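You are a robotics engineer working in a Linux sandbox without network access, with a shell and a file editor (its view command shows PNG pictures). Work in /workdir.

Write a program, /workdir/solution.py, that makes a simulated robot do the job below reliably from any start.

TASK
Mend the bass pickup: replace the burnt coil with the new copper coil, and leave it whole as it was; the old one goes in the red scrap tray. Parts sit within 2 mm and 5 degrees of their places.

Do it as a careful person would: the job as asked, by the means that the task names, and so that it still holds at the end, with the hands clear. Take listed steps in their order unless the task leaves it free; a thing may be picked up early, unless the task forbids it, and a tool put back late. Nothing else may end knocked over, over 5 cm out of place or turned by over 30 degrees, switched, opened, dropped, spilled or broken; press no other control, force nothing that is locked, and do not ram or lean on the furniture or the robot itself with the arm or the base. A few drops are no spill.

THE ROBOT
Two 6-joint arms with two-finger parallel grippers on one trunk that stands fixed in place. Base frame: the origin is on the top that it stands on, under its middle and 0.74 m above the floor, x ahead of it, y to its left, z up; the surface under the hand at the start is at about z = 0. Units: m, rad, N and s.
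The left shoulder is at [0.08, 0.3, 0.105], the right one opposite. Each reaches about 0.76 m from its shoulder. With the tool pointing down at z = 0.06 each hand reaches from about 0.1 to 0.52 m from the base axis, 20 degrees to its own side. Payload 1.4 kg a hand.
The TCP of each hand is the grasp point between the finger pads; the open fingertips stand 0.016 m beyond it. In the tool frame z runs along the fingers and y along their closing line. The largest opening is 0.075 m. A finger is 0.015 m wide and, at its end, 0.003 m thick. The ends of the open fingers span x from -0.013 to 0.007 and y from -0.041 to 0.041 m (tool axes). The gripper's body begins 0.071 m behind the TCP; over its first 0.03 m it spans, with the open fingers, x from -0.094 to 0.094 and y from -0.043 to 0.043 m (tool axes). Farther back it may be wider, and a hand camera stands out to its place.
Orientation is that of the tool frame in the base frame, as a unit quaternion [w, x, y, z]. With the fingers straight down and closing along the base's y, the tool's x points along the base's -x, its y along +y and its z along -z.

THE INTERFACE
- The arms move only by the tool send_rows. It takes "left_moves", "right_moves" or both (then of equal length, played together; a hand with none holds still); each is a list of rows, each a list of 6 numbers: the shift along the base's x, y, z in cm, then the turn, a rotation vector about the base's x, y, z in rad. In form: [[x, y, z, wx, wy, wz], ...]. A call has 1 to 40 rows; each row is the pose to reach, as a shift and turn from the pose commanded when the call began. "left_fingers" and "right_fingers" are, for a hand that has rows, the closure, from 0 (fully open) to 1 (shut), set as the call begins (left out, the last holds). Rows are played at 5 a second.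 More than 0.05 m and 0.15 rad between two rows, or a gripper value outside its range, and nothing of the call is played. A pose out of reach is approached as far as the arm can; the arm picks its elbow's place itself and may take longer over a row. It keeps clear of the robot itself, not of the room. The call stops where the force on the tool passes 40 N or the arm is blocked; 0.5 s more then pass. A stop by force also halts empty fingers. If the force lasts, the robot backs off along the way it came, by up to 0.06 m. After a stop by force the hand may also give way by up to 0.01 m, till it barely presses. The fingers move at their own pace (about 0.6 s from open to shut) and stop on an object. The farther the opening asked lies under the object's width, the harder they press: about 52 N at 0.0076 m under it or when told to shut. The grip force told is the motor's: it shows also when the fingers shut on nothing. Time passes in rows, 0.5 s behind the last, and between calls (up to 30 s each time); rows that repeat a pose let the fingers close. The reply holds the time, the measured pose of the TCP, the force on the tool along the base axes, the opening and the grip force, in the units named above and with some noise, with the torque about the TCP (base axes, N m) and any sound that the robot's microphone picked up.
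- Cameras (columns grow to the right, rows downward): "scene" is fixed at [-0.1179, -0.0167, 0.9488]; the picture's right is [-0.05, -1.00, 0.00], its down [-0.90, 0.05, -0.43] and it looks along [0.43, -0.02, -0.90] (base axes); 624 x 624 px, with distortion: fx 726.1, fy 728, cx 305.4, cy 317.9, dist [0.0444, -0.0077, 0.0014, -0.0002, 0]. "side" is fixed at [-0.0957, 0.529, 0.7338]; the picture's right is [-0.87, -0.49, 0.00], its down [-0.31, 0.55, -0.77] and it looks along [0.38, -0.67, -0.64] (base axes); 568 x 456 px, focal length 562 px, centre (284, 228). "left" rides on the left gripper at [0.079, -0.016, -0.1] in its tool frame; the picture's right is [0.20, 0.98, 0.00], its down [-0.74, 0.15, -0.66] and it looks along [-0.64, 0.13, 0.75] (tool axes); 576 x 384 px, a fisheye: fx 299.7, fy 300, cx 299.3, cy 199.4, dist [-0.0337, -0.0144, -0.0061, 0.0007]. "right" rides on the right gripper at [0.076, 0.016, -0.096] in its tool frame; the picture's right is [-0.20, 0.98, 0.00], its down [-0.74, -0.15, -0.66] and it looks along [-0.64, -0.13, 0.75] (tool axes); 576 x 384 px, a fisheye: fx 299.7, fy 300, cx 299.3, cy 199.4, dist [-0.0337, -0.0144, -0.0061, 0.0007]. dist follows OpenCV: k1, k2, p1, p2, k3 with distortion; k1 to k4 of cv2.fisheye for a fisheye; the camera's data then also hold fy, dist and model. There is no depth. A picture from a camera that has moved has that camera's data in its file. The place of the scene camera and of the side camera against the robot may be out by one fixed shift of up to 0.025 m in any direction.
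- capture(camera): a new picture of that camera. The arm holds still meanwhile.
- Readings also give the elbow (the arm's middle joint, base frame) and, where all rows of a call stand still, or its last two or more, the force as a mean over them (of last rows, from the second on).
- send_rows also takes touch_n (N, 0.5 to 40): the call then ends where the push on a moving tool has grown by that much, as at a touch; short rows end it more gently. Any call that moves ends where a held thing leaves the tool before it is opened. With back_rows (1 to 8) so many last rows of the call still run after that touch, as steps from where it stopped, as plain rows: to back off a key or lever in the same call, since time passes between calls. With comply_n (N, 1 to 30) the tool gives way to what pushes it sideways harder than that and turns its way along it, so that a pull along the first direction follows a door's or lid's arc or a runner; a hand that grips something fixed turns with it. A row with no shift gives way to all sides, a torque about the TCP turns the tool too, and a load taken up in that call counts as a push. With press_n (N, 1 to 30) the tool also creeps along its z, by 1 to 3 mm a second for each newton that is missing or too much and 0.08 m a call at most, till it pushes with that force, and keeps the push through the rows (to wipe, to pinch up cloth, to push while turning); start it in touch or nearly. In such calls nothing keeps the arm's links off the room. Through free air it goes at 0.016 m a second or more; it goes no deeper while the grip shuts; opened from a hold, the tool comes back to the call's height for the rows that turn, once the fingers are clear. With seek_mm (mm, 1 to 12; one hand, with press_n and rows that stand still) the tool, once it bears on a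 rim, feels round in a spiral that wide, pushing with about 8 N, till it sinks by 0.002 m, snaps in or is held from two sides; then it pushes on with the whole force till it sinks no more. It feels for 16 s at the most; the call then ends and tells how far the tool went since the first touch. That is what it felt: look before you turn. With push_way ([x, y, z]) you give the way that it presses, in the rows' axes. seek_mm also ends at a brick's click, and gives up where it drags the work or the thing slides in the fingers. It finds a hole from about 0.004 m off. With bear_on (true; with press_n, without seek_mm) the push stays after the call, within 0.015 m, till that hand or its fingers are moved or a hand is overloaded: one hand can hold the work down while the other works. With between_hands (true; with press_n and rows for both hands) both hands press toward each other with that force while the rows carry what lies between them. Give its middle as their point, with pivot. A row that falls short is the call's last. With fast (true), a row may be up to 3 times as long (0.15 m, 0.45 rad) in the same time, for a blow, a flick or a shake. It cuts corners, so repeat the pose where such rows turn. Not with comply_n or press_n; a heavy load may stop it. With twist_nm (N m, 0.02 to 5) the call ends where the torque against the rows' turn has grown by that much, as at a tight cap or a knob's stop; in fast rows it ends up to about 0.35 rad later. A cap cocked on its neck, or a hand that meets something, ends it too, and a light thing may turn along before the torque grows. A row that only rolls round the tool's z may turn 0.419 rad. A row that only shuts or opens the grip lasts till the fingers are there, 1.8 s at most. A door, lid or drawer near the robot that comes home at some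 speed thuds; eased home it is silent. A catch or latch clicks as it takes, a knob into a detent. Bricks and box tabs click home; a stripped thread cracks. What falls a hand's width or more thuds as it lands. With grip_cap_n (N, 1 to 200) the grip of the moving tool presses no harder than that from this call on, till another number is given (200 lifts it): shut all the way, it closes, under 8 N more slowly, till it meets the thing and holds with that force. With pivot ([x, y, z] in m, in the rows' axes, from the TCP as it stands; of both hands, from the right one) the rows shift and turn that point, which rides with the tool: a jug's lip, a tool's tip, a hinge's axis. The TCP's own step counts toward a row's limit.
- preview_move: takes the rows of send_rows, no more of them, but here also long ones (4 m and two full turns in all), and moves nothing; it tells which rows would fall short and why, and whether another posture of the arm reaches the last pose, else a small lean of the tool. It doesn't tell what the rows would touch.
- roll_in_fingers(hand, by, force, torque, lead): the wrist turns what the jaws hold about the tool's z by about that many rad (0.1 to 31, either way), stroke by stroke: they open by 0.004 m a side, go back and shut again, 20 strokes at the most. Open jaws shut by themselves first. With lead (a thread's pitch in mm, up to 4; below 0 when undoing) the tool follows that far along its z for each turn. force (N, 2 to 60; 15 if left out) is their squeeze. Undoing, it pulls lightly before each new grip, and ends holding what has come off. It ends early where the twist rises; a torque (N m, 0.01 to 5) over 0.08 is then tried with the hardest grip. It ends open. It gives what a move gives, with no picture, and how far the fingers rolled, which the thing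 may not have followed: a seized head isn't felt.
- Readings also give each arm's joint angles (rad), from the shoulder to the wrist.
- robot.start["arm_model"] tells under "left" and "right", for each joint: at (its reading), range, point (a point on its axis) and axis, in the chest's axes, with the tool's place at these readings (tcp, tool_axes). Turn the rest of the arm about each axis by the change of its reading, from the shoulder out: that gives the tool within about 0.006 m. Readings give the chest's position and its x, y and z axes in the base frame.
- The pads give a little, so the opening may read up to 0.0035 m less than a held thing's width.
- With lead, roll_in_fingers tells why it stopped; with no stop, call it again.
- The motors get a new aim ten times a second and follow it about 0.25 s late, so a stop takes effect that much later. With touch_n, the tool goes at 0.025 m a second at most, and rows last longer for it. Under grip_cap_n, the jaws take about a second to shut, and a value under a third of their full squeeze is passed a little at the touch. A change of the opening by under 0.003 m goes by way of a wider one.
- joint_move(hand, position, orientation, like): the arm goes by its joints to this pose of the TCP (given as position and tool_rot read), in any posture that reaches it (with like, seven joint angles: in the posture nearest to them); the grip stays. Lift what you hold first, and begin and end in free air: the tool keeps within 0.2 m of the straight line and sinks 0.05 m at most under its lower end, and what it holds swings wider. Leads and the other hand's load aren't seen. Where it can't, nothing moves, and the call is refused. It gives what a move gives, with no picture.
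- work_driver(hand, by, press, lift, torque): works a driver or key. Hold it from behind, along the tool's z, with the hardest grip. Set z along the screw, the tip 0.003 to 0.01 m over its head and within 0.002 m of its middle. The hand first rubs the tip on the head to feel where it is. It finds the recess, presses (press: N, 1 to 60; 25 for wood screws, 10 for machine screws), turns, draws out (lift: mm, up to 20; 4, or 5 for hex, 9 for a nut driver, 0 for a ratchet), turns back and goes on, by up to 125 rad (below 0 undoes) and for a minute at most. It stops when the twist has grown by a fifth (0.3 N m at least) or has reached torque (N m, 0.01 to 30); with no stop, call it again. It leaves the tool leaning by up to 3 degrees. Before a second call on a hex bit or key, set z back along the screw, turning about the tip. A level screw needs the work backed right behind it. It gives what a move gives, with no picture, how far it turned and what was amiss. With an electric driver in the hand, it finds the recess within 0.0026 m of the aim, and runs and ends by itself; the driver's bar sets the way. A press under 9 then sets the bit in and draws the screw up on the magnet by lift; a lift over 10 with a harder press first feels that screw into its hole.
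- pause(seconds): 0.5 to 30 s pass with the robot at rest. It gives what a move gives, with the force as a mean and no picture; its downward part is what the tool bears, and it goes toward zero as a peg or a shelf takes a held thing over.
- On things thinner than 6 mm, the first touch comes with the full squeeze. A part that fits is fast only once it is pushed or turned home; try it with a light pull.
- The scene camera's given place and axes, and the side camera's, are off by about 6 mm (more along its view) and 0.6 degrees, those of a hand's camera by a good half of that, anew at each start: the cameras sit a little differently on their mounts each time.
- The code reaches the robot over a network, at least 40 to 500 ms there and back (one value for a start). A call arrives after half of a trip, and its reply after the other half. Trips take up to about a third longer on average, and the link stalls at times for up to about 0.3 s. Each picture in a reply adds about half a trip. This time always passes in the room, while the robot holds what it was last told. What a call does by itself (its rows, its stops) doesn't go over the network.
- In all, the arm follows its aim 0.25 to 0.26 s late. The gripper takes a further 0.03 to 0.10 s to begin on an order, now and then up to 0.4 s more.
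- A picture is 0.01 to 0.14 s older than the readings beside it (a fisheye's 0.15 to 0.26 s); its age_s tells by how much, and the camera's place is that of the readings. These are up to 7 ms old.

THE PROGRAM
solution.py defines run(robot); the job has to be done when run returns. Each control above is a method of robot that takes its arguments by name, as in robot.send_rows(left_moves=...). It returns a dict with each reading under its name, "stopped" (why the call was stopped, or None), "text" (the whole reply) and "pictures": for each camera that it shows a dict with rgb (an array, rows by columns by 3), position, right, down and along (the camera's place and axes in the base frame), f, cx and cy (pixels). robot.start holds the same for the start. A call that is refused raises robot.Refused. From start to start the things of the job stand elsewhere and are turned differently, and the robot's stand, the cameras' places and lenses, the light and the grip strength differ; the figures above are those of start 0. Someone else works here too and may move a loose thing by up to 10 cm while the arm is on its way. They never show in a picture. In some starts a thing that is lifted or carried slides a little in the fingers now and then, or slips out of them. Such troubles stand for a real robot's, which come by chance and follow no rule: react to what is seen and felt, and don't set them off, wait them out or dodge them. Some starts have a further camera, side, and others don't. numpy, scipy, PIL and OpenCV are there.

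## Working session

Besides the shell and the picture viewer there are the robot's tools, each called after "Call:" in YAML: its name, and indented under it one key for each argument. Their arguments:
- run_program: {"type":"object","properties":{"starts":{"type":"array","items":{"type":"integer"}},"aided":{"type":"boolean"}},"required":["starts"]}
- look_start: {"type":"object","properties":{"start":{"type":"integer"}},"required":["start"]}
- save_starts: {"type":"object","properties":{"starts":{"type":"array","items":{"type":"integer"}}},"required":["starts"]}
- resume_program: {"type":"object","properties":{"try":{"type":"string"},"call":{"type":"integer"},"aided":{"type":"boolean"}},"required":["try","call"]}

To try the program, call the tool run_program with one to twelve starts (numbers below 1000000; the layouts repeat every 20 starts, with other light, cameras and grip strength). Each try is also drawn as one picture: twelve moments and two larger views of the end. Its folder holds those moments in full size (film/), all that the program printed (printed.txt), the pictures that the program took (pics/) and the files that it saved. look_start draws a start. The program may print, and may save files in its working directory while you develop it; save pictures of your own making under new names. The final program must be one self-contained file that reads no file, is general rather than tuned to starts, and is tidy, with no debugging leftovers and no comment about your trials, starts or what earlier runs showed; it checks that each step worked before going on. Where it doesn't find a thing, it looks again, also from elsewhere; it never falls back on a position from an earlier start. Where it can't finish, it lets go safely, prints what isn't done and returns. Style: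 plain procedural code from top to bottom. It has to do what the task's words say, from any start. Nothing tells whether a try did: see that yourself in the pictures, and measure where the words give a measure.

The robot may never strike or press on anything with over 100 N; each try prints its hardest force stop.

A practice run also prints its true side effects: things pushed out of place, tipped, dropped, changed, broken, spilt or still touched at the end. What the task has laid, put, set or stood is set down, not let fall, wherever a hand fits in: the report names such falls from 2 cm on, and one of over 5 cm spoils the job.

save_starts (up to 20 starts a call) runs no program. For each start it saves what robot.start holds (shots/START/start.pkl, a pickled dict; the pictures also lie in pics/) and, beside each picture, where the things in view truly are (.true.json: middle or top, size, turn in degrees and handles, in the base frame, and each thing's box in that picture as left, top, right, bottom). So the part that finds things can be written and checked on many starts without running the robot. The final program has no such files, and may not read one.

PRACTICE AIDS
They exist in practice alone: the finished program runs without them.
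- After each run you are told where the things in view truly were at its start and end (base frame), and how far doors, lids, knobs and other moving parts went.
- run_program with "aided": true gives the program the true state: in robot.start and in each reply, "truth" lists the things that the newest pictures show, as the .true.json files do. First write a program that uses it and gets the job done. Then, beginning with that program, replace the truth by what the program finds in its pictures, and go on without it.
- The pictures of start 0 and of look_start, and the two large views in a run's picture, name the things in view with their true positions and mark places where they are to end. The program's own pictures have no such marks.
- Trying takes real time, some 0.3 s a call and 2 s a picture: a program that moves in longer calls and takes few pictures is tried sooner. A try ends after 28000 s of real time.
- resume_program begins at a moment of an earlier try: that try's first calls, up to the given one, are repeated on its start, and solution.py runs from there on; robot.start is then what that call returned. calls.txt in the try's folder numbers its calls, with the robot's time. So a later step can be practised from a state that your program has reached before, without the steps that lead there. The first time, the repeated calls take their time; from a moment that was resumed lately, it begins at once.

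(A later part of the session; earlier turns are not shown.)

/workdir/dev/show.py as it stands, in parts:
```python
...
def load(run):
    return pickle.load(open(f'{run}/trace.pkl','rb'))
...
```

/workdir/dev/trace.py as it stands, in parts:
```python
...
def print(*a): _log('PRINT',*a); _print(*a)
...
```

```bash
cd /workdir && cat src/e_look.py
```

```text
# ---------------------------------------------------------------- what is where
# Each thing's pose is where it was last seen or laid. stack lists the parts on the pins.

PARTS = [BURNT, COPPER, SCREEN, WHITE, COVER]
ON_TABLE = np.array([8, 8, 1.5, 0.6 * DEG, 0.6 * DEG, 5 * DEG])
ON_PINS = np.array([1, 1, 2, 0.7 * DEG, 1.5 * DEG, DEG])
LOOSE = np.array([8, 8, 8, 6 * DEG, 8 * DEG, 6 * DEG])
ROUGH = np.array([20, 20, 20, 5 * DEG, 5 * DEG, 8 * DEG])
HEADINGS = np.arange(0, 180, 4) * DEG
TABLE_MIDDLE = (260, -130)
LOOKOUTS = [(170, -230), (330, -330), (380, -170), (330, -10), (190, 30), (230, -400)]
stack = []


class Unfinished(Exception):
    """The job cannot go on."""


def is_in(thing, things):
    return any(thing is other for other in things)


def seat_of(part, height=None):
    """A part's pose on the pins, or with its foot at a given height above them."""
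    turned = END_FOR_END if HOLDER.reversed and part.keyed else np.eye(4)
    return HOLDER.pose @ frame((0, 0, part.seat if height is None else height)) @ turned


def bodies_near(thing, holder=None):
    """What may hide a thing: the pins, the parts on them and the part in the hand."""
    holder = HOLDER.pose if holder is None else holder
    bodies = []
    if arm.held is not None and thing is not arm.held:
        bodies.append(apply(arm.tool @ arm.grip, arm.held.body))
    if thing is HOLDER and holder is not None:
        bodies += [apply(holder, part.body + [0, 0, part.seat]) for part in stack]
        bodies += [apply(holder, pin) for pin in PINS]
    elif is_in(thing, stack) and thing.seat + thing.height < PIN_TOP - 5:
        bodies += [apply(holder, np.maximum(pin, [-99, -99, thing.seat + thing.face + 3])) for pin in PINS]
    return bodies


def floor_at(points, handled):
    """How high the known things but the one being handled stand under these points; -inf over bare table."""
    bodies = [apply(HOLDER.pose, body) for body in HOLDER_BODIES] + [apply(TRAY.pose, body) for body in TRAY_BODIES]
    bodies += [apply(part.pose, part.body) for part in PARTS if part is not handled]
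    heights = np.full(points.shape[:-1], -np.inf)
    for body in bodies:
        sides = ConvexHull(body[:, :2]).equations
        over = (points[..., :2] @ sides[:, :2].T + sides[:, 2]).max(-1) < 1.5
        heights[over] = np.maximum(heights[over], body[:, 2].max())
    return heights


def clearance(tools, gap, handled):
    """How far the hand stays above the known things at each of these poses of the tool."""
    points = np.array([apply(tool, hand_points(gap)) for tool in tools])
    return (points[..., 2] - floor_at(points, handled)).min(1)


def look():
    picture = arm.robot.capture(camera="right")["pictures"]["right"]
    view = new_view(picture, arm.tool @ arm.mount)
    view.hidden = [apply(arm.tool, body) for body in finger_bodies(arm.gap)]
    return view


def best_fit(view, thing, guesses, spread):
    """The best fit of a thing near one of the guesses: its score in outline and colour, and its pose."""
    fits = [(0, None)]
    for guess in guesses:
        pose = guess
        for reaches in ((7, 5, 3), (3, 2, 1.5)):
            bodies = bodies_near(thing, pose if thing is HOLDER else None)
            pose, share = fit_pose(view, thing, pose, guess, spread, bodies, reaches)
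        if thing.keyed:
            turned, other = fit_pose(view, thing, pose @ END_FOR_END, guess @ END_FOR_END, spread, bodies, (2, 1.5))
            pose, share = (turned, other) if other > share else (pose, share)
        fits.append((share * (1 if thing is arm.held else colour_share(view, thing, pose, bodies)), pose))
    return max(fits, key=lambda fit: fit[0])


def recognise(view, thing, guesses, spread, least=0.55):
    """A thing's pose near one of the guesses; None where it fits at none."""
    score, pose = best_fit(view, thing, guesses, spread)
    return pose if score > least else None


def sight(view, thing, centre, radius, spread=ON_TABLE, least=0.55):
    """Search a picture for a thing that lies on the table within radius of centre."""
    return recognise(view, thing, search(view, thing, centre, radius, HEADINGS, 0, bodies_near(None)), spread, least)


def askew_guesses(view, part, centre):
    """Poses in which a part may lean against a known thing or lie on top of it."""
    face = frame((0, 0, part.face))
    return [pose @ face @ frame(turn=(roll * DEG, pitch * DEG, 0)) @ inv(face)
            for z in (0, 10, 21, 35, 50) for pose in search(view, part, centre, 90, HEADINGS, z, count=2)
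            if z == 0 or floor_at(apply(pose, part.body * [1.1, 1.5, 1]), part).max() > z - 15
            for roll in (-25, 0, 25) for pitch in (-12, 0, 12)]


def facing(pose):
    """Of a thing's two ends, the pose with x toward the one that the wrist turns to more easily."""
    return min((pose, pose @ END_FOR_END), key=lambda T: abs(joints_for(T @ OVER)[5]))


def above(pose, height):
    """The tool pointing down over a thing, along its length."""
    return level(*pose[:2, 3], height, heading_of(facing(pose))) @ OVER


def overlooking(pose, height=115, turn=0):
    """The tool's pose that brings a thing well into the hand camera's picture, seen along it or turned."""
    return above(level(*pose[:3, 3], heading_of(pose) + turn), height) @ frame((25, 0, 0))


def holding():
    """Whether the part is still between the fingers; if not, it is noted where it was lost."""
    if arm.held is not None and not -4 < arm.gap - arm.held.width < 2:
        print(f"The {arm.held.name} is not in the fingers.")
        arm.held.pose, arm.held = arm.tool @ arm.grip, None
    return arm.held is not None


def headroom(tool):
    """How much higher the tool has to be to travel. A part is carried low, and raised only over the pins."""
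    if arm.held is None:
        return 72 + FINGERTIP - tool[2, 3]
    x, y, z = apply(inv(HOLDER.pose) @ tool @ arm.grip, arm.held.body).T
    distance = np.hypot(np.maximum(np.abs(x) - 43, 0), y).min()
    return np.clip(PIN_TOP + 22 - distance, 38, PIN_TOP + 7) - z.min()


def route_to(goal, extra=0):
    start, end = arm.joints, joints_for(goal)
    count = int(max(norm(goal[:3, 3] - arm.tool[:3, 3]) / 19, np.abs(end - start).max() / 0.115)) + 1
    poses = []
    for share in np.linspace(0, 1, count + 1):
        pose = tool_at(start + share * (end - start))
        pose[:3, 3] = arm.tool[:3, 3] + share * (goal[:3, 3] - arm.tool[:3, 3])
        pose[2, 3] += max(0, headroom(pose)) + extra
        poses.append(pose)
    return path_through([poses[0], *poses, poses[-1], goal, goal])


def travel(goal):
    """Up to a safe height, across, and down to a pose. False if it is not reached, or a part is lost on the way."""
    loaded = arm.held is not None
    for extra in (0, 30):
        follow(route_to(goal, extra))
        if loaded and not holding():
            return False
        if not arm.stopped:
            return True
    return False


def can_travel(goal):
    """Whether the arm reaches a pose, clear of the robot's own body."""
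    if not reachable(goal):
        return False
    rows = rows_for(arm.command, route_to(goal)[::-3][::-1])
    return "fall short" not in arm.robot.preview_move(right_moves=rows)["text"]


def on_bare_table(view, thing, centre, radius):
    """Where a picture shows a thing with table around it, which tells it from the drawings on the leaflet."""
    pose = sight(view, thing, centre, radius, ROUGH * [1, 1, 1, 0.2, 0.2, 1], 0.35)
    if pose is None:
        return None
    rim = box_points(-thing.length / 2, thing.length / 2, thing.width / 2 + 14, 0, 0)
    return pose if likeness(view, colours_at(view, project(view, [rim], pose)), None).mean() > 0.15 else None


def hints(thing):
    """Places where a thing may be, from the overhead camera and from looking around with the hand."""
    for lookout in [None] + LOOKOUTS:
        if lookout is not None:
            travel(level(*lookout, 140, swing_to(lookout) + np.pi) @ OVER)
            yield on_bare_table(look(), thing, lookout, 200)
        picture = arm.robot.capture(camera="scene")["pictures"]["scene"]
        yield on_bare_table(new_view(picture, given_place(picture)), thing, TABLE_MIDDLE, 330)


def find(thing, spread=ON_TABLE):
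    """Find a thing on the table and see it from straight above. True if it is found."""
    for hint in hints(thing):
        if hint is not None and reachable(above(hint, 60)):
            travel(overlooking(hint))
            pose = sight(look(), thing, hint[:2, 3], 120, spread)
            if pose is not None:
                thing.pose = pose
                return True
    return False


def need(thing, spread=ON_TABLE):
    if not find(thing, spread):
        raise Unfinished(f"the {thing.name} was not found")


def calibrate():
    """Find the holder, and from several views of it and of the fingers the arm's and the camera's errors."""
    need(HOLDER, ROUGH)
    HOLDER.pose = facing(HOLDER.pose)
    given, mounts, views = arm.mount, [], []
    for x, y, z, turn in ((10, 0, 125, 0), (10, -90, 125, 0), (-10, -30, 115, -70), (-20, -10, 115, -130),
                          (0, 70, 120, -40), (10, 0, 100, 0)):
        goal = level(*HOLDER.pose[:2, 3], 0, heading_of(HOLDER.pose)) @ level(x, y, z, turn * DEG) @ OVER
        if not reachable(goal @ frame((0, 0, 30))):
            continue
        travel(goal)
        view = look()
        guesses = search(view, HOLDER, HOLDER.pose[:2, 3], 35, heading_of(HOLDER.pose) + np.arange(-9, 10, 3) * DEG, count=2)
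        pose = recognise(view, HOLDER, guesses, ROUGH, 0.6)
        if pose is None:
            continue
        views.append((arm.joints, inv(view.place) @ pose))
        mount, share = fit_mount(view, arm.gap, given)
        if share > 0.6:
            mounts.append(offset_of(given, mount))
            middle = np.median(mounts, axis=0)
            arm.mount = given @ frame(middle[:3], middle[3:])

        def misses(unknown):
            holder = level(*unknown[5:7], 0, unknown[7])
            seen = [offset_of(holder, kinematics(joints + np.r_[0, unknown[:5]])[0] @ arm.mount @ place) for joints, place in views]
            return np.r_[(np.array(seen) / [1, 1, 0.6, 0.012, 0.008, 0.005]).ravel(), unknown[:5] / [0.03, 0.03, 0.05, 0.05, 0.08]]

        unknown = least_squares(misses, np.r_[arm.offsets[1:], HOLDER.pose[:2, 3], heading_of(HOLDER.pose)], loss="soft_l1").x
        arm.offsets = np.r_[0, unknown[:5]]
        arm.tool = tool_at(arm.joints)
        HOLDER.pose = level(*unknown[5:7], 0, unknown[7])
    if len(views) < 3 or not mounts:
        raise Unfinished("the hand camera could not be calibrated on the holder")


def see_holder(view):
    """Refit the holder, which takes up the arm's error in this posture. True if it is seen."""
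    guess, spread = level(*HOLDER.pose[:2, 3], 0, heading_of(HOLDER.pose)), np.array([4, 4, 1.5, 0.3 * DEG, 0.3 * DEG, DEG])
    pose = recognise(view, HOLDER, [guess], spread, 0.65)
    if pose is None:
        guesses = search(view, HOLDER, guess[:2, 3], 15, heading_of(guess) + np.array([-2, 0, 2]) * DEG, bodies=bodies_near(HOLDER))
        pose = recognise(view, HOLDER, guesses, spread, 0.5)
    if pose is not None:
        HOLDER.pose = pose
    return pose is not None


def see_held(view):
    """Refit the part in the hand, which may have slid or swung between the pads. True if it is seen."""
    part, spread = arm.held, np.array([3, 0.6, 2, 0.7 * DEG, 3 * DEG, 0.8 * DEG])
    pitch = np.arctan2(arm.grip[2, 0], abs(arm.grip[0, 0]))
    ends = np.eye(4) if arm.grip[0, 0] > 0 else END_FOR_END
    grip = frame(arm.grip[:3, 3] * [1, 0, 1]) @ OVER @ ends @ frame(turn=(0, pitch, 0))
    pose = recognise(view, part, [arm.tool @ grip], spread, 0.7)
    if pose is None:
        guesses = [arm.tool @ frame((x, 0, z)) @ grip @ frame(turn=(0, turn * DEG, 0))
                   for x in (0, -6, 6) for z in (0, 5) for turn in (0, -9, 9)]
        pose = recognise(view, part, guesses, spread * [1.5, 1, 1.5, 1, 2, 1], 0.45)
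    if pose is not None:
        arm.grip = inv(arm.tool) @ pose
    return pose is not None


def is_flat(part):
    return abs(part.pose[2, 3]) < 7 and tilt_of(part.pose) < 3 * DEG


def see_loose(view, part, centre):
    """Refit a part that is off the pins, or find it on the table around centre. True if it is seen."""
    pose = recognise(view, part, [part.pose], ON_TABLE if is_flat(part) else LOOSE, 0.6)
    if pose is None:
        pose = sight(view, part, centre, 110, least=0.57)
    if pose is not None:
        part.pose = pose
    return pose is not None


def see_surroundings(part):
    """From above a loose part, see where it and the other loose parts near it lie now."""
    centre = part.pose[:2, 3]
    travel(overlooking(part.pose, 95))
    view = look()
    for other in PARTS:
        if not is_in(other, stack) and norm(other.pose[:2, 3] - centre) < 180:
            see_loose(view, other, centre)


def is_lying(view, part, guess, spread, least):
    """Whether a part is seen in any attitude near the poses that guess() gives. It takes the one that fits best.

    The plain outline of a part on its side fits many things, so it counts for less.
    """
    fits = [(least, part.attitudes[0], None)]
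    for attitude in part.attitudes:
        set_attitude(part, attitude)
        score, pose = best_fit(view, part, guess(), spread)
        if pose is None or apply(pose, part.body)[:, 2].min() < -6:
            continue
        if not part.sideways:
            fits.append((score, attitude, pose))
        elif not shows_holes(view, pose, [(y, part.face) for y in range(-6, 7, 3)]):
            fits.append((0.7 * score, attitude, pose))
    _, attitude, part.pose = max(fits, key=lambda fit: fit[0])
    set_attitude(part, attitude)
    return part.pose is not None


def is_where_laid(view, part, last):
    """Whether a part is seen at its last place, be it on the pins or on the table."""
    if norm(last[:2, 3] - HOLDER.pose[:2, 3]) < 40:
        set_attitude(part, part.attitudes[0])
        stack.append(part)
        part.pose = recognise(view, part, [seat_of(part)], ON_PINS, 0.5) if see_holder(view) else None
        if part.pose is not None and is_seated(part):
            return True
        stack.pop()
    return is_lying(view, part, lambda: [last], ON_TABLE if last[2, 3] < 8 else LOOSE, 0.58)


def is_nearby(view, part, centre):
    """Whether a part is seen around a place, flat on the table or askew."""
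    return (is_lying(view, part, lambda: search(view, part, centre, 110, HEADINGS), ON_TABLE, 0.58)
            or is_lying(view, part, lambda: askew_guesses(view, part, centre), LOOSE, 0.52))


def locate(part):
    """With the hand empty, see where and how a part lies now: near its last place, or anywhere."""
    last = part.pose
    if is_in(part, stack):
        stack.pop()
    if is_where_laid(look(), part, last):
        return
    for turn in (0, 50, -50):
        travel(overlooking(last, 95, turn * DEG))
        view = look()
        if is_where_laid(view, part, last) or is_nearby(view, part, last[:2, 3]):
            return
    for attitude in part.attitudes:
        set_attitude(part, attitude)
        if find(part):
            return
    raise Unfinished(f"the {part.name} was not found")


def is_seated(part):
    miss = offset_of(seat_of(part), part.pose if (inv(seat_of(part)) @ part.pose)[0, 0] > 0 else part.pose @ END_FOR_END)
    return norm(miss[:2]) < 2 and abs(miss[2]) < 1.8 and norm(miss[3:]) < 2.5 * DEG


def free_spots(view, near, heading):
    """Poses in this view with bare table under a part and the open fingers, the nearest and roomiest first."""
    cell, half = 2.5, 110
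    colours, valid = plan_view(view, near, half, 0, cell, bodies_near(None))
    grid = near + np.stack(np.meshgrid(*[np.arange(-half, half + 1) * cell] * 2), -1)
    bare = cv2.medianBlur((valid & (likeness(view, colours, None) > 0.4)).astype(np.uint8), 3)
    bare[floor_at(grid, arm.held) > 0] = 0
    x, y = np.tensordot(level(0, 0, 0, -heading)[:2, :2], np.meshgrid(*[np.arange(-32, 33) * cell] * 2), 1)
    free, roomy = [cv2.erode(bare, ((np.abs(x) < 54) & (np.abs(y) < width)).astype(np.uint8), borderValue=0)[::3, ::3] > 0
                   for width in (36, 58)]
    grid = grid[::3, ::3]
    free &= (norm(grid, axis=2) > 150) & (norm(grid - arm.points[0, :2], axis=2) > 190)
    cost = norm(grid - near, axis=2) - 70 * roomy
    return [level(*place, 0, heading) for place in grid[free][cost[free].argsort()]]
```

```bash
cd /workdir && cat src/f_job.py
```

```text
# ---------------------------------------------------------------- handling the parts

def raised(pose, height):
    return frame((0, 0, height)) @ pose


def aligned(pose, like):
    """The pose, turned end for end if that makes it point like the other."""
    return pose if pose[:3, 0] @ like[:3, 0] > 0 else pose @ END_FOR_END


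def grip_on(part, pose, lean=0):
    """The tool's pose for gripping a part, with the camera over the x end of pose; it may lean toward an end."""
    middle = level(*apply(pose, (0, 0, part.height / 2)), heading_of(pose))
    height = part.height / 2 - part.bite + FINGERTIP + 8 * abs(lean)
    return middle @ frame((-30 * lean, 0, height)) @ OVER @ frame(turn=(0, lean, 0))


def ways_to_grip(part, pose):
    """A part's pose and the same turned end for end, first the one in which it can go on the pins."""
    if not part.keyed:
        pose = facing(pose)
    elif HOLDER.reversed:
        pose = pose @ END_FOR_END
    return [pose, pose @ END_FOR_END]


def choose_grip(part):
    """The way and the lean in which the hand gets at a loose part clear of the robot's own body."""
    ways = ways_to_grip(part, part.pose)
    for way in ways:
        if can_travel(grip_on(part, way)):
            return way, 0
    for way in ways:
        leans = [lean for lean in np.arange(-24, 25, 4) * DEG if can_travel(grip_on(part, way, lean))]
        if leans:
            return way, np.median(sorted(leans, key=abs)[:3])
    raise Unfinished(f"the {part.name} is out of reach")


def hovering(grip, part):
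    """The pose over a grip in which the fingers are clear of the part and of the things around it."""
    around = [grip @ frame((0, y, 0)) for y in (-12, 0, 12)]
    return raised(grip, max(part.bite + 20, 6 - clearance(around, part.width + 20, part).min()))


def lower_to(goal, pace=6):
    """Move down to a pose. False if something is in the way."""
    glide(goal, pace, learn=False)
    return not arm.stopped and arm.tool[2, 3] < goal[2, 3] + 7


def roomy_grip(part, grip):
    """The nearest grip along a part at which both fingers get down beside it, and their opening; or None."""
    options = [(x, y, -z, spare) for x in (0, -14, 14, -28, 28) for z in (0, 2)
               for y, spare in ((0, 20), (-3, 16), (3, 16), (0, 11), (-1.5, 9), (1.5, 9))]
    for *shift, spare in sorted(options, key=lambda option: np.abs(option) @ [1, 1, 10, -1.5]):
        if clearance([grip @ frame(shift)], part.width + spare, part)[0] > 0.3:
            return grip @ frame(shift), part.width + spare
    return None


def nudge(part):
    """Push a part that lies too close to something into the open: by an end, or the screen from inside its channel."""
    grip = grip_on(part, facing(part.pose))
    ends = apply(inv(grip) @ part.pose, [(x, 0, part.height / 2) for x in (-part.length / 2, part.length / 2)])
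    pushes = [((x + np.sign(x) * 13, 0, min(z + 2, grip[2, 3] - 2) - FINGERTIP), (-np.sign(x) * along, across, 0))
              for x, _, z in ends for along, across in ((42, 24), (42, -24), (48, 0), (78, 0), (108, 0))]
    if part is SCREEN and not part.toppled:
        pushes = [((0, 0, -1), (0, across, 0)) for across in (-35, 35)]
    options = []
    for start, shift in pushes:
        stroke = [grip @ frame(start + share * np.array(shift)) for share in np.linspace(0, 1, 5)]
        after = [grip @ frame(shift * np.array([0.9, 0.7, 0]) + [x, 0, 0]) for x in (-28, 28)]
        merit = (np.minimum(clearance(stroke, 0, part), 2).mean() - norm(shift) / 200
                 + np.minimum(clearance(after, part.width + 20, part), 2).max())
        options.append((merit if reachable(stroke[0]) and reachable(stroke[-1]) else -np.inf, stroke))
    stroke = max(options, key=lambda option: option[0])[1]
    set_fingers(0)
    if travel(hovering(stroke[0], part)) and lower_to(stroke[0]):
        follow(path_through(stroke, pace=4), learn=False)
        part.pose = frame(stroke[-1][:3, 3] - stroke[0][:3, 3]) @ part.pose
    glide(hovering(arm.tool, part))


def held_pose():
    return arm.tool @ arm.grip


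def approach_on_pins(part):
    """Hover over the top part on the pins. Returns the tool's pose to grip it, or None if it is not seen there."""
    travel(raised(grip_on(part, HOLDER.pose), PIN_TOP + 12 - part.height + part.bite))
    view = look()
    seen = recognise(view, part, [seat_of(part)], ON_PINS, 0.4) if see_holder(view) else None
    if seen is None:
        return None
    if part is WHITE and not HOLDER.known:
        HOLDER.reversed, HOLDER.known = (inv(HOLDER.pose) @ seen)[0, 0] < 0, True
    part.pose = aligned(seat_of(part), seen)
    return grip_on(part, aligned(part.pose, HOLDER.pose))


def approach_loose(part):
    """Hover over a loose part, following it if it has been moved. Returns the tool's pose to grip it, or None."""
    for _ in range(4):
        see_surroundings(part)
        way, lean = choose_grip(part)
        travel(hovering(grip_on(part, way, lean), part))
        view, last = look(), part.pose
        if not see_loose(view, part, last[:2, 3]):
            return None
        moved = offset_of(way, aligned(part.pose, way))
        if norm(moved[:2]) < 8 and abs(moved[5]) < 8 * DEG and not (part.keyed and part.pose[:3, 0] @ last[:3, 0] < 0):
            break
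    else:
        return None
    room = roomy_grip(part, grip_on(part, aligned(part.pose, way), lean))
    if room is None:
        nudge(part)
        return None
    grip, opening = room
    if opening < arm.gap - 3:
        set_fingers(opening)
    if norm(grip[:2, 3] - arm.tool[:2, 3]) > 12:
        glide(hovering(grip, part))
    return grip


def take(part):
    """Grip a part and lift it clear. Returns a view of it in the hand, or None if it is not there."""
    set_fingers(part.width + 20)
    goal = approach_on_pins(part) if is_in(part, stack) else approach_loose(part)
    if goal is None:
        return None
    for height, pace, tolerance in ((part.bite + 6, 10, 2.5), (0, 6, 1.3)):
        if not lower_to(raised(goal, height), pace):
            glide(hovering(arm.tool, part))
            return None
        settle(raised(goal, height), tolerance)
    set_fingers(0)
    arm.held, arm.grip = part, inv(arm.tool) @ part.pose
    if holding():
        if is_in(part, stack):
            stack.pop()
        glide(raised(goal, max(20, headroom(goal))), pace=6, learn=False)
    if holding():
        view = look()
        if see_held(view):
            return view
    return None


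def let_go():
    part = arm.held
    part.pose, arm.held = held_pose(), None
    send([arm.joints])
    set_fingers(part.width + 20)
    glide(raised(arm.tool, part.bite + 18))


def set_down(pose):
    """Carry the part in the hand to a pose on a surface and lay it there. True if it was laid."""
    if not travel(raised(pose, 12) @ inv(arm.grip)):
        return False
    see_held(look())
    glide(raised(pose, -2) @ inv(arm.grip), pace=4, learn=False)
    if not holding() or held_pose()[2, 3] > pose[2, 3] + 5:
        return False
    let_go()
    return True


def held_by_wrong_end():
    return arm.held.keyed and (arm.grip[0, 0] < 0) != HOLDER.reversed


def lay_aside(view):
    """Lay the part near the holder, so that it can then be gripped as it goes on the pins. True if it was laid."""
    part, near = arm.held, HOLDER.pose[:2, 3]
    turns = [0]
    if held_by_wrong_end():
        near, turns = (near + arm.tool[:2, 3]) / 2, sorted(arm.joints[5] + np.array([-90, 90]) * DEG, key=abs)
    for turn in turns:
        for spot in free_spots(view, near, heading_of(held_pose()) + turn)[:150]:
            grips = spot @ inv(arm.grip), grip_on(part, ways_to_grip(part, spot)[0])
            if all(reachable(raised(grip, 50), margin=0.1) for grip in grips):
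                return set_down(spot)
    return False


def roll_upright(view):
    """Set a toppled part, held with its top toward +y, on its edge and pull it over. True if it was let go."""
    part, near = arm.held, HOLDER.pose[:2, 3]
    tilted = frame((0, part.width / 2, -1.5), (45 * DEG, 0, 0)) @ frame((0, part.width / 2, 0))
    pull = frame((0, -45, 8))
    for turn in (-90, -130, -50, -170, -10):
        for spot in free_spots(view, near, swing_to(near) + turn * DEG)[:240:3]:
            goal, end = spot @ tilted @ inv(arm.grip), spot @ pull @ tilted @ inv(arm.grip)
            if (reachable(raised(grip_on(part, facing(spot)), 60), margin=0.1)
                    and clearance([goal, end], arm.gap + 6, part).min() > 4 and can_travel(goal) and can_travel(end)):
                if not travel(raised(goal, 12)):
                    return False
                glide(goal, pace=4, learn=False)
                part.pose, arm.held = spot, None
                set_fingers(part.width + 5)
                glide(end, pace=3, learn=False)
                travel(overlooking(spot, 95))
                return True
    return False


def park(view, lay=lay_aside):
    """Lay the part in the hand on a bare place of the table, looking around for one if need be."""
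    for x, y in ((-110, 0), (0, -80), (0, 80), (110, 0), (-110, -80), (0, 0)):
        if lay(view) or not holding():
            return
        travel(level(*apply(HOLDER.pose, (x, y, 0))[:2], 85, heading_of(HOLDER.pose)) @ OVER)
        if not holding():
            return
        view = look()
    raise Unfinished(f"there is no room for the {arm.held.name}")


def top_direction(part, origin):
    """Where the top of a toppled part faces: the cover shows it by its holes, the others fell away from origin."""
    if part is not COVER:
        return part.pose[:3, 3] - origin
    travel(overlooking(part.pose, 88, 90 * DEG))
    view = look()
    seen = sight(view, part, part.pose[:2, 3], 25, LOOSE)
    pose = part.pose if seen is None else seen
    pose = pose if (inv(pose) @ view.place)[1, 3] > 0 else pose @ END_FOR_END
    near_side = [(part.width / 2, part.height / 2 + z) for z in (-3, 0, 3)]
    return pose[:3, 1] * (1 if shows_holes(view, pose, near_side) else -1)


def stand_up(part, origin):
    top = top_direction(part, origin)
    across = part.pose[:3, 1] * np.sign(part.pose[:3, 1] @ top)
    view = take(part)
    if view is not None:
        if held_pose()[:3, 1] @ across < 0:
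            arm.grip = arm.grip @ END_FOR_END
        park(view, roll_upright)


def scrap(view):
    """Lay the part in the hand along the middle of the tray."""
    for _ in range(4):
        if not travel(overlooking(TRAY.pose, 64)):
            return
        last, seen = TRAY.pose, sight(look(), TRAY, TRAY.pose[:2, 3], 110, least=0.5)
        if seen is None:
            need(TRAY)
            continue
        TRAY.pose = seen
        if norm(seen[:2, 3] - last[:2, 3]) < 15:
            set_down(aligned(level(*TRAY.pose[:2, 3], TRAY_FLOOR, heading_of(TRAY.pose)), held_pose()))
            return


def over_pins(height, x=0, y=0):
    """The tool's pose that holds the part in line with the pins, its foot at this height."""
    ends = END_FOR_END if arm.grip[0, 0] < 0 else np.eye(4)
    return HOLDER.pose @ frame((x, y, height)) @ ends @ inv(arm.grip)


def foot_height():
    return (inv(HOLDER.pose) @ held_pose())[2, 3]


def see_both():
    view = look()
    return holding() and see_holder(view) and see_held(view)


def line_up(height):
    """Steer the part in the hand by sight till its holes are over the pins."""
    for _ in range(4):
        if not see_both():
            return False
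        miss = offset_of(over_pins(height) @ arm.grip, held_pose())
        if abs(miss[0]) < 0.6 and abs(miss[1]) + 30 * abs(miss[5]) < 0.7 and abs(miss[2]) < 1.6 and norm(miss[3:5]) < 1.2 * DEG:
            break
        settle(over_pins(height), 0.45)
    return holding()


def slide_down(part):
    """Lower the part along the pins in stages, circling where it catches. True if it went all the way."""
    for low in [*np.arange(PIN_TOP - 5, part.seat + 4, -9), part.seat - 3]:
        enough = max(low + 2.8, part.seat + 1.3)
        sway([over_pins(height) for height in np.linspace(foot_height(), low, 4)[1:]])
        if holding() and foot_height() > enough:
            circle = [(1.3 * np.cos(angle), 1.3 * np.sin(angle)) for angle in np.arange(8) * 45 * DEG]
            sway([over_pins(low - 2, x, y) for x, y in circle + [(0, 0)]])
        if not holding() or foot_height() > enough + 1.5:
            return False
    return True


def fit(view):
    """Put the part in the hand on the pins. One that is held askew or by the wrong end is laid down for a new grip."""
    part, hover = arm.held, PIN_TOP + 3
    if held_by_wrong_end() or tilt_of(arm.grip @ OVER) > 7 * DEG or abs(arm.grip[0, 3]) > 12:
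        park(view)
        return
    for _ in range(4):
        if not travel(over_pins(hover + 2)) or not line_up(hover):
            return
        if slide_down(part) and see_both() and foot_height() < part.seat + 3:
            let_go()
        if not holding():
            return
        glide(over_pins(hover + 2), pace=4, learn=False)
        if not holding():
            return


def is_parked(part):
    return not is_in(part, stack) and not part.toppled and is_flat(part)


def is_scrapped(part):
    corners = apply(inv(TRAY.pose) @ part.pose, part.body)
    return (np.abs(corners[:, :2]) < [TRAY.length / 2, TRAY.width / 2]).all() and corners[:, 2].min() < TRAY.height / 2


def is_fitted(part):
    return is_in(part, stack) and (not part.keyed or part.pose[:3, 0] @ seat_of(part)[:3, 0] > 0)


def bring(part, put, is_there):
    """Take a part and put it away until it is seen to be there."""
    origin = part.pose[:3, 3]
    for _ in range(12):
        if part.toppled and part is not BURNT:
            stand_up(part, origin)
        elif not is_there(part):
            origin = part.pose[:3, 3]
            view = take(part)
            if view is not None:
                put(view)
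        if holding():
            park(look())
        if arm.gap < part.width + 15:
            set_fingers(part.width + 20)
        locate(part)
        if is_there(part):
            return
    raise Unfinished(f"the {part.name} could not be brought to its place")


def withdraw(home):
    """Lay down what is still in the hand and move it clear."""
    try:
        if holding():
            park(look())
    except Unfinished:
        if holding():
            glide(raised(arm.tool, -held_pose()[2, 3]), pace=4, learn=False, touch_n=8)
            let_go()
    set_fingers(75)
    travel(home)


def run(robot):
    start_arm(robot)
    arm.mount, arm.held = inv(arm.tool) @ given_place(robot.start["pictures"]["right"]), None
    home = raised(arm.tool, 20)
    HOLDER.pose = None
    HOLDER.reversed = HOLDER.known = False
    stack[:] = [BURNT, SCREEN, WHITE, COVER]
    steps = [(part, park, is_parked, f"lift off the {part.name}") for part in (COVER, WHITE, SCREEN)]
    steps += [(BURNT, scrap, is_scrapped, "lay the burnt coil in the scrap tray")]
    steps += [(part, fit, is_fitted, f"fit the {part.name}") for part in (COPPER, SCREEN, WHITE, COVER)]
    steps += [(BURNT, scrap, is_scrapped, "see that the burnt coil is still in the tray")]
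    try:
        calibrate()
        for part in stack:
            part.pose = seat_of(part)
        need(TRAY)
        need(COPPER)
        while steps:
            bring(*steps[0][:3])
            steps.pop(0)
        print("The pickup is mended and the burnt coil is in the scrap tray.")
    except (Unfinished, robot.Refused) as reason:
        print(f"Stopped: {reason}. Not done: {', '.join(step[3] for step in steps)}.")
    try:
        withdraw(home)
    except (Unfinished, robot.Refused) as reason:
        print(f"The hand could not be moved clear: {reason}.")
```

```bash
cd /workdir && cat dev/tr.sh dev/sum.sh dev/ed.py dev/build.py; cat dev/trace.py; cat dev/inject.py dev/plan.py; ls runs | tail -30
```

```text
#!/bin/bash
# tr.sh run from to [extra grep -v pattern] : compact trace
awk -v a=$2 -v b=$3 '$1>=a && $1<=b' /workdir/runs/$1/trace.txt | grep -v -E "sway|fingers [0-9]{2} ->${4:+|$4}" | sed -E 's/ +/ /g; s/ \[[-0-9. ]+\|[-0-9. ]+\] gap/ gap/; s/ pic [0-9]+//' | awk '{k=$2 $3 $4; if ($2=="PREVIEW" && k==p) next; p=k; print}' | cut -c1-${W:-150}
#!/bin/bash
# sum.sh run... : one-paragraph summary of events per run
for r in "$@"; do echo "== $r"; grep -E "INJECT|STOPPED|BLOCKED|PRINT|Traceback|> stand_up|> nudge|< roll_upright True|> find (cover|white|steel|burnt)|> bring|< slide_down False" /workdir/runs/$r/trace.txt | sed -E 's/ +/ /g; s/^ //; s/stopped in row [0-9]+ \(right hand\): //; s/> bring //; s/ is_[a-z]*//; s/ (coil|steel)//g; s/\] \[.*/]/' | awk '{k=$2 $3 $4 $5; if (k==p) {n++; next}; if(n) printf "(x%d) ", n+1; n=0; p=k; printf "%s | ", substr($0,1,40)}'; echo; done
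def sub(path, old, new, n=1):
    s=open(path).read()
    assert s.count(old)==n, (path, old, s.count(old))
    open(path,'w').write(s.replace(old,new))
def between(path, a, b, new):
    s=open(path).read(); i=s.index(a); j=s.index(b,i) if b else len(s)
    open(path,'w').write(s[:i]+new+s[j:])
A,B,C,D,E,F=['/workdir/src/%s.py'%n for n in 'a_head b_shapes c_vision d_arm e_look f_job'.split()]
T='/workdir/dev/trace.py'
import sys,glob
# usage: build.py [extra dev files appended]
s=''.join(open(f).read() if i==0 or open(f).read().startswith('\n\n') else '\n\n'+open(f).read() for i,f in enumerate(sorted(glob.glob('/workdir/src/[a-z]_*.py'))))
for f in sys.argv[1:]: s+='\n\n'+open(f).read()
open('/workdir/solution.py','w').write(s)
# ---- development wrapper: logs to trace.txt / trace.pkl
import pickle as _pk, functools as _ft, traceback as _tb
np.set_printoptions(precision=2,suppress=True,linewidth=220)
_T=SimpleNamespace(depth=0,calls=0,lines=[],fits=[],time=0,truth=None,views={},robot=None)
def _log(*a): _T.lines.append(f'{_T.calls:3d} '+' '*_T.depth+' '.join(str(x) for x in a))
def _p(T): return 'None' if T is None else '(%.1f %.1f %.1f h%.1f t%.1f)'%(*T[:3,3],heading_of(T)/DEG,min(tilt_of(T),np.pi-tilt_of(T))/DEG)
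def _o(o): return '[%.2f %.2f %.2f | %.1f %.1f %.1f]'%(*o[:3],*(o[3:]/DEG))
def _fmt(x):
    if isinstance(x,SimpleNamespace): return getattr(x,'name','view')
    if isinstance(x,np.ndarray) and x.shape==(4,4): return _p(x)
    if isinstance(x,float): return '%.1f'%x
    if callable(x): return x.__name__
    return str(x)[:40]
class _Robot:
    def __init__(s,r): s.r=r; s.start=r.start; s.Refused=r.Refused
    def __getattr__(s,n):
        def f(**k):
            _T.calls+=1; r=getattr(s.r,n)(**k)
            if r.get('truth'): _T.truth=r['truth']
            if n=='send_rows':
                _T.time=r['time'];_T.F=r['right_wrist_force']
                if r['stopped']: _log('STOPPED',r['stopped'])
                t=r['text'].lower()
                for w in ('sound','out of reach'):
                    if w in t: _log('TEXT',[l for l in r['text'].split('\n') if w in l.lower()]); break
            if n=='preview_move' and 'fall short' in r['text']: _log('PREVIEW',r['text'][28:130])
            if n=='capture': _T.lastpic=(_T.calls,k['camera'])
            return r
        return f
def _wrap(name,after=None):
    if name not in globals(): return
    f=globals()[name]
    @_ft.wraps(f)
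    def g(*a,**k):
        if after is None: _log('>',name,*[_fmt(x) for x in a])
        _T.depth+=after is None
        try: r=f(*a,**k)
        finally: _T.depth-=after is None
        if after: after(r,*a,**k)
        elif r is not None and not isinstance(r,SimpleNamespace): _log('<',name,_fmt(r))
        return r
    globals()[name]=g
def _tr(thing):
    key={'holder':'cover','scrap tray':'red scrap','white coil':'white','steel screen':'screen'}.get(thing.name,thing.name)
    for t in _T.truth or []:
        if key in t['name'] and thing is not HOLDER and 'centre' in t: return f"true {[round(c*1000) for c in t['centre']]} {t['yaw']} {t['tilt']}"
    return ''
_scores=[]
def _att(t): return [a['outline'] is t.outline for a in t.attitudes].index(True) if hasattr(t,'attitudes') else 0
def _fit(r,view,thing,*a,**k): _scores.append(r[1])
def _col(r,*a,**k): _scores.append(-r-1e-9)
def _rec(r,view,thing,guesses,spread,*a,**k):
    r=r[1] if r[0]>0.3 else None
    sc=[];
    for i,v in enumerate(_scores):
        if v<0: sc.append('/'.join('%d'%(abs(x)*100) for x in _scores[max(0,i-(2 if thing.keyed else 1)):i+1]))
    _scores.clear()
    extra=''
    if r is not None and thing is not HOLDER and HOLDER.pose is not None and norm(r[:2,3]-HOLDER.pose[:2,3])<15:
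        o=offset_of(HOLDER.pose,r if (inv(HOLDER.pose)@r)[0,0]>0 else r@END_FOR_END);extra='rel'+_o(o)
    if r is not None and thing is arm.held: extra+=' grip'+_o(offset_of(OVER,inv(arm.tool)@(r if (inv(arm.tool)@r)[0,0]>0 else r@END_FOR_END)))
    _log('see',thing.name+'*'*_att(thing),'pic',view.pic[0],_p(r),' '.join(sorted(sc,key=lambda s:-max(map(int,s.split('/')[:-1]))*int(s.split('/')[-1]))[:3]),extra,_tr(thing))
    _T.fits.append(dict(pic=view.pic,thing=thing.name,toppled=_att(thing),pose=r,guesses=list(guesses)[:3],spread=spread,place=view.place,hidden=view.hidden,bodies=bodies_near(thing,r if thing is HOLDER else None),tool=arm.tool,joints=arm.joints,gap=arm.gap,held=arm.held and arm.held.name,stack=[p.name for p in stack],holder=HOLDER.pose,truth=_T.truth))
def _nv(r,*a): r.pic=_T.lastpic
def _sw(r,poses,*a,**k): _log('sway',_o(offset_of(poses[-1]@OVER,arm.tool@OVER)),'F',_T.F)
def _gl(r,goal,*a,**k): _log('move',_p(goal),_o(offset_of(goal@OVER,arm.tool@OVER)),'gap %.1f t %.0f'%(arm.gap,_T.time))
_wrap('fit_pose',_fit);_wrap('colour_share',_col);_wrap('best_fit',_rec);_wrap('new_view',_nv);_wrap('sway',_sw);_wrap('glide',_gl);_wrap('travel',_gl)
_wrap('lower_to',lambda r,*a,**k: r or _log('BLOCKED'))
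_wrap('set_fingers',lambda r,o:_log('fingers %.0f -> %.1f'%(o,arm.gap)))
_wrap('fit_mount',lambda r,*a:_log('mount',r[0][:3,3],'%.2f'%r[1]))
for _n in 'calibrate find take set_down park line_up slide_down fit choose_grip scrap locate bring withdraw stand_up roll_upright nudge top_direction'.split(): _wrap(_n)
_print=print
def print(*a): _log('PRINT',*a); _print(*a)
_run=run
def run(robot):
    try: _run(_Robot(robot))
    except Exception: _log(_tb.format_exc()); _print(_tb.format_exc()[-600:])
    _log('offsets',arm.offsets*1000,'play',arm.play*1000,'mount',arm.mount[:3,3])
    open('trace.txt','w').write('\n'.join(_T.lines)+'\n'); _pk.dump(_T.fits,open('trace.pkl','wb'))
# dev only: own drops to test recoveries. _PLAN(robot) -> {part name: [travel number with that part, place, turn, error of the noted place]}
_travel0=travel
_DROPS={}
def _drop(part,rel,turn,err):
    """carry the held part to a pose relative to the holder and open the fingers"""
    ends=END_FOR_END if arm.grip[0,0]<0 else np.eye(4)
    goal=HOLDER.pose@frame(rel)@frame(turn=(0,0,turn[2]*DEG))@frame(turn=(turn[0]*DEG,0,0))@ends
    _log('INJECT',part.name,np.round(rel),np.round(turn))
    _travel0(goal@inv(arm.grip))
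    p=held_pose()
    set_fingers(60); glide(raised(arm.tool,25)); set_fingers(0)
    part.pose,arm.held=level(*(p[:3,3]+[*err,0]),heading_of(p)),None
def travel(goal):
    d=_DROPS.get(arm.held.name) if arm.held is not None and not arm.held.toppled else None
    if d:
        d[0]-=1
        if d[0]==0: _drop(arm.held,*d[1:]); return False
    return _travel0(goal)
_run1=run
def run(robot):
    _DROPS.update(_PLAN(robot))
    _run1(robot)

def _PLAN(robot):
    rng=np.random.default_rng(int(robot.start['pictures']['scene']['rgb'][::40,::40].sum()))
    plan={}
    for name in rng.permutation(['cover','white coil','steel screen','copper coil','burnt coil'])[:2]:
        y=rng.choice([-1,1])*rng.uniform(30,110)
        plan[name]=[1 if name in('copper coil','burnt coil') else rng.integers(1,3),(rng.uniform(-40,40),y,np.clip(84-abs(y),42,59)),(rng.uniform(-35,35),0,rng.uniform(-15,15)),rng.uniform(-60,60,2)]
    return plan
016_start21
016_start26
016_start27
016_start34
016_start38
016_start43
017_start21
017_start24
017_start25
017_start28
017_start31
017_start43
018_start20
018_start22
018_start23
018_start30
018_start35
018_start44
018_start48
018_start51
018_start54
018_start58
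019_start29
019_start32
019_start33
019_start36
019_start37
019_start39
019_start41
019_start42
```

```bash
cd /workdir && grep -n -m12 -E "STOPPED|TEXT|PREVIEW" runs/019_start32/trace.txt | cut -c1-330; echo; n=$(grep -n -m1 -E "TEXT" runs/019_start32/trace.txt | cut -d: -f1); sed -n "$((n-14)),$((n+14))p" runs/019_start32/trace.txt | cut -c1-220; python3 - <<'E'
import pickle
s=pickle.load(open('/workdir/shots/0/start.pkl','rb'))
print(s['arm_model']['right']['range']); print(s['arm_model']['right']['point']);print(s['arm_model']['left']['point'])
E
```

```text
112: 75   TEXT ['right hand out of reach, approached as far as the arm can: row 2 (row 2: the arm would meet the other arm; short by 0.011 m and 0.017 rad)']
113: 76   TEXT ['right hand out of reach, approached as far as the arm can: row 1 (row 1: the arm would meet the other arm; short by 0.011 m and 0.017 rad)']
122: 79   TEXT ['right hand out of reach, approached as far as the arm can: row 1 (row 1: the arm would meet the other arm; short by 0.011 m and 0.017 rad)']
123: 80   TEXT ['right hand out of reach, approached as far as the arm can: row 1 (row 1: the arm would meet the other arm; short by 0.012 m and 0.017 rad)']
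133: 82   TEXT ['right hand out of reach, approached as far as the arm can: row 1 (row 1: the arm would meet the other arm; short by 0.011 m and 0.017 rad)']
134: 83   TEXT ['right hand out of reach, approached as far as the arm can: row 1 (row 1: the arm would meet the other arm; short by 0.011 m and 0.017 rad)']
144: 85   TEXT ['right hand out of reach, approached as far as the arm can: row 1 (row 1: the arm would meet the other arm; short by 0.01 m and 0.017 rad)']
145: 86   TEXT ['right hand out of reach, approached as far as the arm can: row 1 (row 1: the arm would meet the other arm; short by 0.01 m and 0.017 rad)']
157: 89    TEXT ['right hand out of reach, approached as far as the arm can: row 1 (row 1: the arm would meet the other arm; short by 0.011 m and 0.017 rad)']
158: 90    TEXT ['right hand out of reach, approached as far as the arm can: row 1 (row 1: the arm would meet the other arm; short by 0.01 m and 0.017 rad)']
162: 93    TEXT ['right hand out of reach, approached as far as the arm can: row 1 (row 1: the arm would meet the other arm; short by 0.011 m and 0.017 rad)']
163: 94    TEXT ['right hand out of reach, approached as far as the arm can: row 1 (row 1: the arm would meet the other arm; short by 0.016 m and 0.017 rad)']

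 66  > park view
 66   > set_down (107.0 105.5 0.0 h-90.1 t0.0)
 67    move (106.9 104.3 30.5 h-90.3 t0.4) [0.69 -2.21 3.93 | -0.2 0.5 -0.0] gap 20.9 t 150
 68    see steel screen pic 68 (104.8 105.2 15.8 h-90.2 t0.8)   grip[-1.50 0.23 -18.67 | 0.3 0.6 0.1] true [118, 101, 16] -90.0 0
 69    move (106.8 104.2 16.7 h-90.2 t0.7) [-1.22 1.80 5.08 | 0.2 0.5 -0.1] gap 20.9 t 153
 71    fingers 42 -> 41.8
 72    move (108.5 105.3 45.2 h-90.3 t0.2) [-1.23 0.72 -0.37 | 0.1 -0.2 0.0] gap 41.8 t 157
 72   < set_down True
 72  > locate steel screen
 73   see steel screen pic 73 (109.2 107.2 3.6 h-90.3 t0.7) 83/98  true [120, 103, 4] -90.0 0
 73   see steel screen* pic 73 (111.5 107.3 3.2 h-90.0 t0.5) 40/90  true [120, 103, 4] -90.0 0
 73 > bring burnt coil scrap is_scrapped
 73  > take burnt coil
 74   fingers 41 -> 41.8
 75   TEXT ['right hand out of reach, approached as far as the arm can: row 2 (row 2: the arm would meet the other arm; short by 0.011 m and 0.017 rad)']
 76   TEXT ['right hand out of reach, approached as far as the arm can: row 1 (row 1: the arm would meet the other arm; short by 0.011 m and 0.017 rad)']
 76   move (307.0 -114.6 79.5 h-90.3 t0.0) [-222.56 -198.71 -22.48 | -0.0 0.1 -0.0] gap 41.8 t 161
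 77   see holder pic 77 None 0/0  
 77   see holder pic 77 None   
 77  > locate burnt coil
 78   see holder pic 78 None 0/0  
 78   see holder pic 78 None   
 78   see burnt coil pic 78 None 0/0/0  
 78   see burnt coil* pic 78 None 0/0  
 79   TEXT ['right hand out of reach, approached as far as the arm can: row 1 (row 1: the arm would meet the other arm; short by 0.011 m and 0.017 rad)']
 80   TEXT ['right hand out of reach, approached as far as the arm can: row 1 (row 1: the arm would meet the other arm; short by 0.012 m and 0.017 rad)']
 80   move (306.6 -138.2 95.0 h-90.1 t0.0) [-247.02 -197.45 -37.84 | -0.0 0.1 -0.2] gap 41.8 t 164
 81   see holder pic 81 None 0/0  
 81   see holder pic 81 None   
[[-2.58309, 3.01942], [-1.53589, 2.05949], [0.0, 0.0], [0.03491, 3.05433], [-1.53589, 1.53589], [0.03491, 3.10669], [-2.05949, 2.05949]]
[[0.06, -0.3, -0.0409], [0.08, -0.2998, 0.0], [0.08, -0.2998, 0.0], [0.1952, -0.2989, 0.2376], [0.4468, -0.2969, 0.2561], [0.4851, -0.2966, 0.1815], [0.445, -0.2964, 0.1469]]
[[0.06, 0.3, -0.0409], [0.08, 0.2998, 0.0], [0.08, 0.2998, 0.0], [0.1922, 0.2988, 0.239], [0.4442, 0.2964, 0.248], [0.4829, 0.2961, 0.1735], [0.443, 0.2959, 0.1387]]
```

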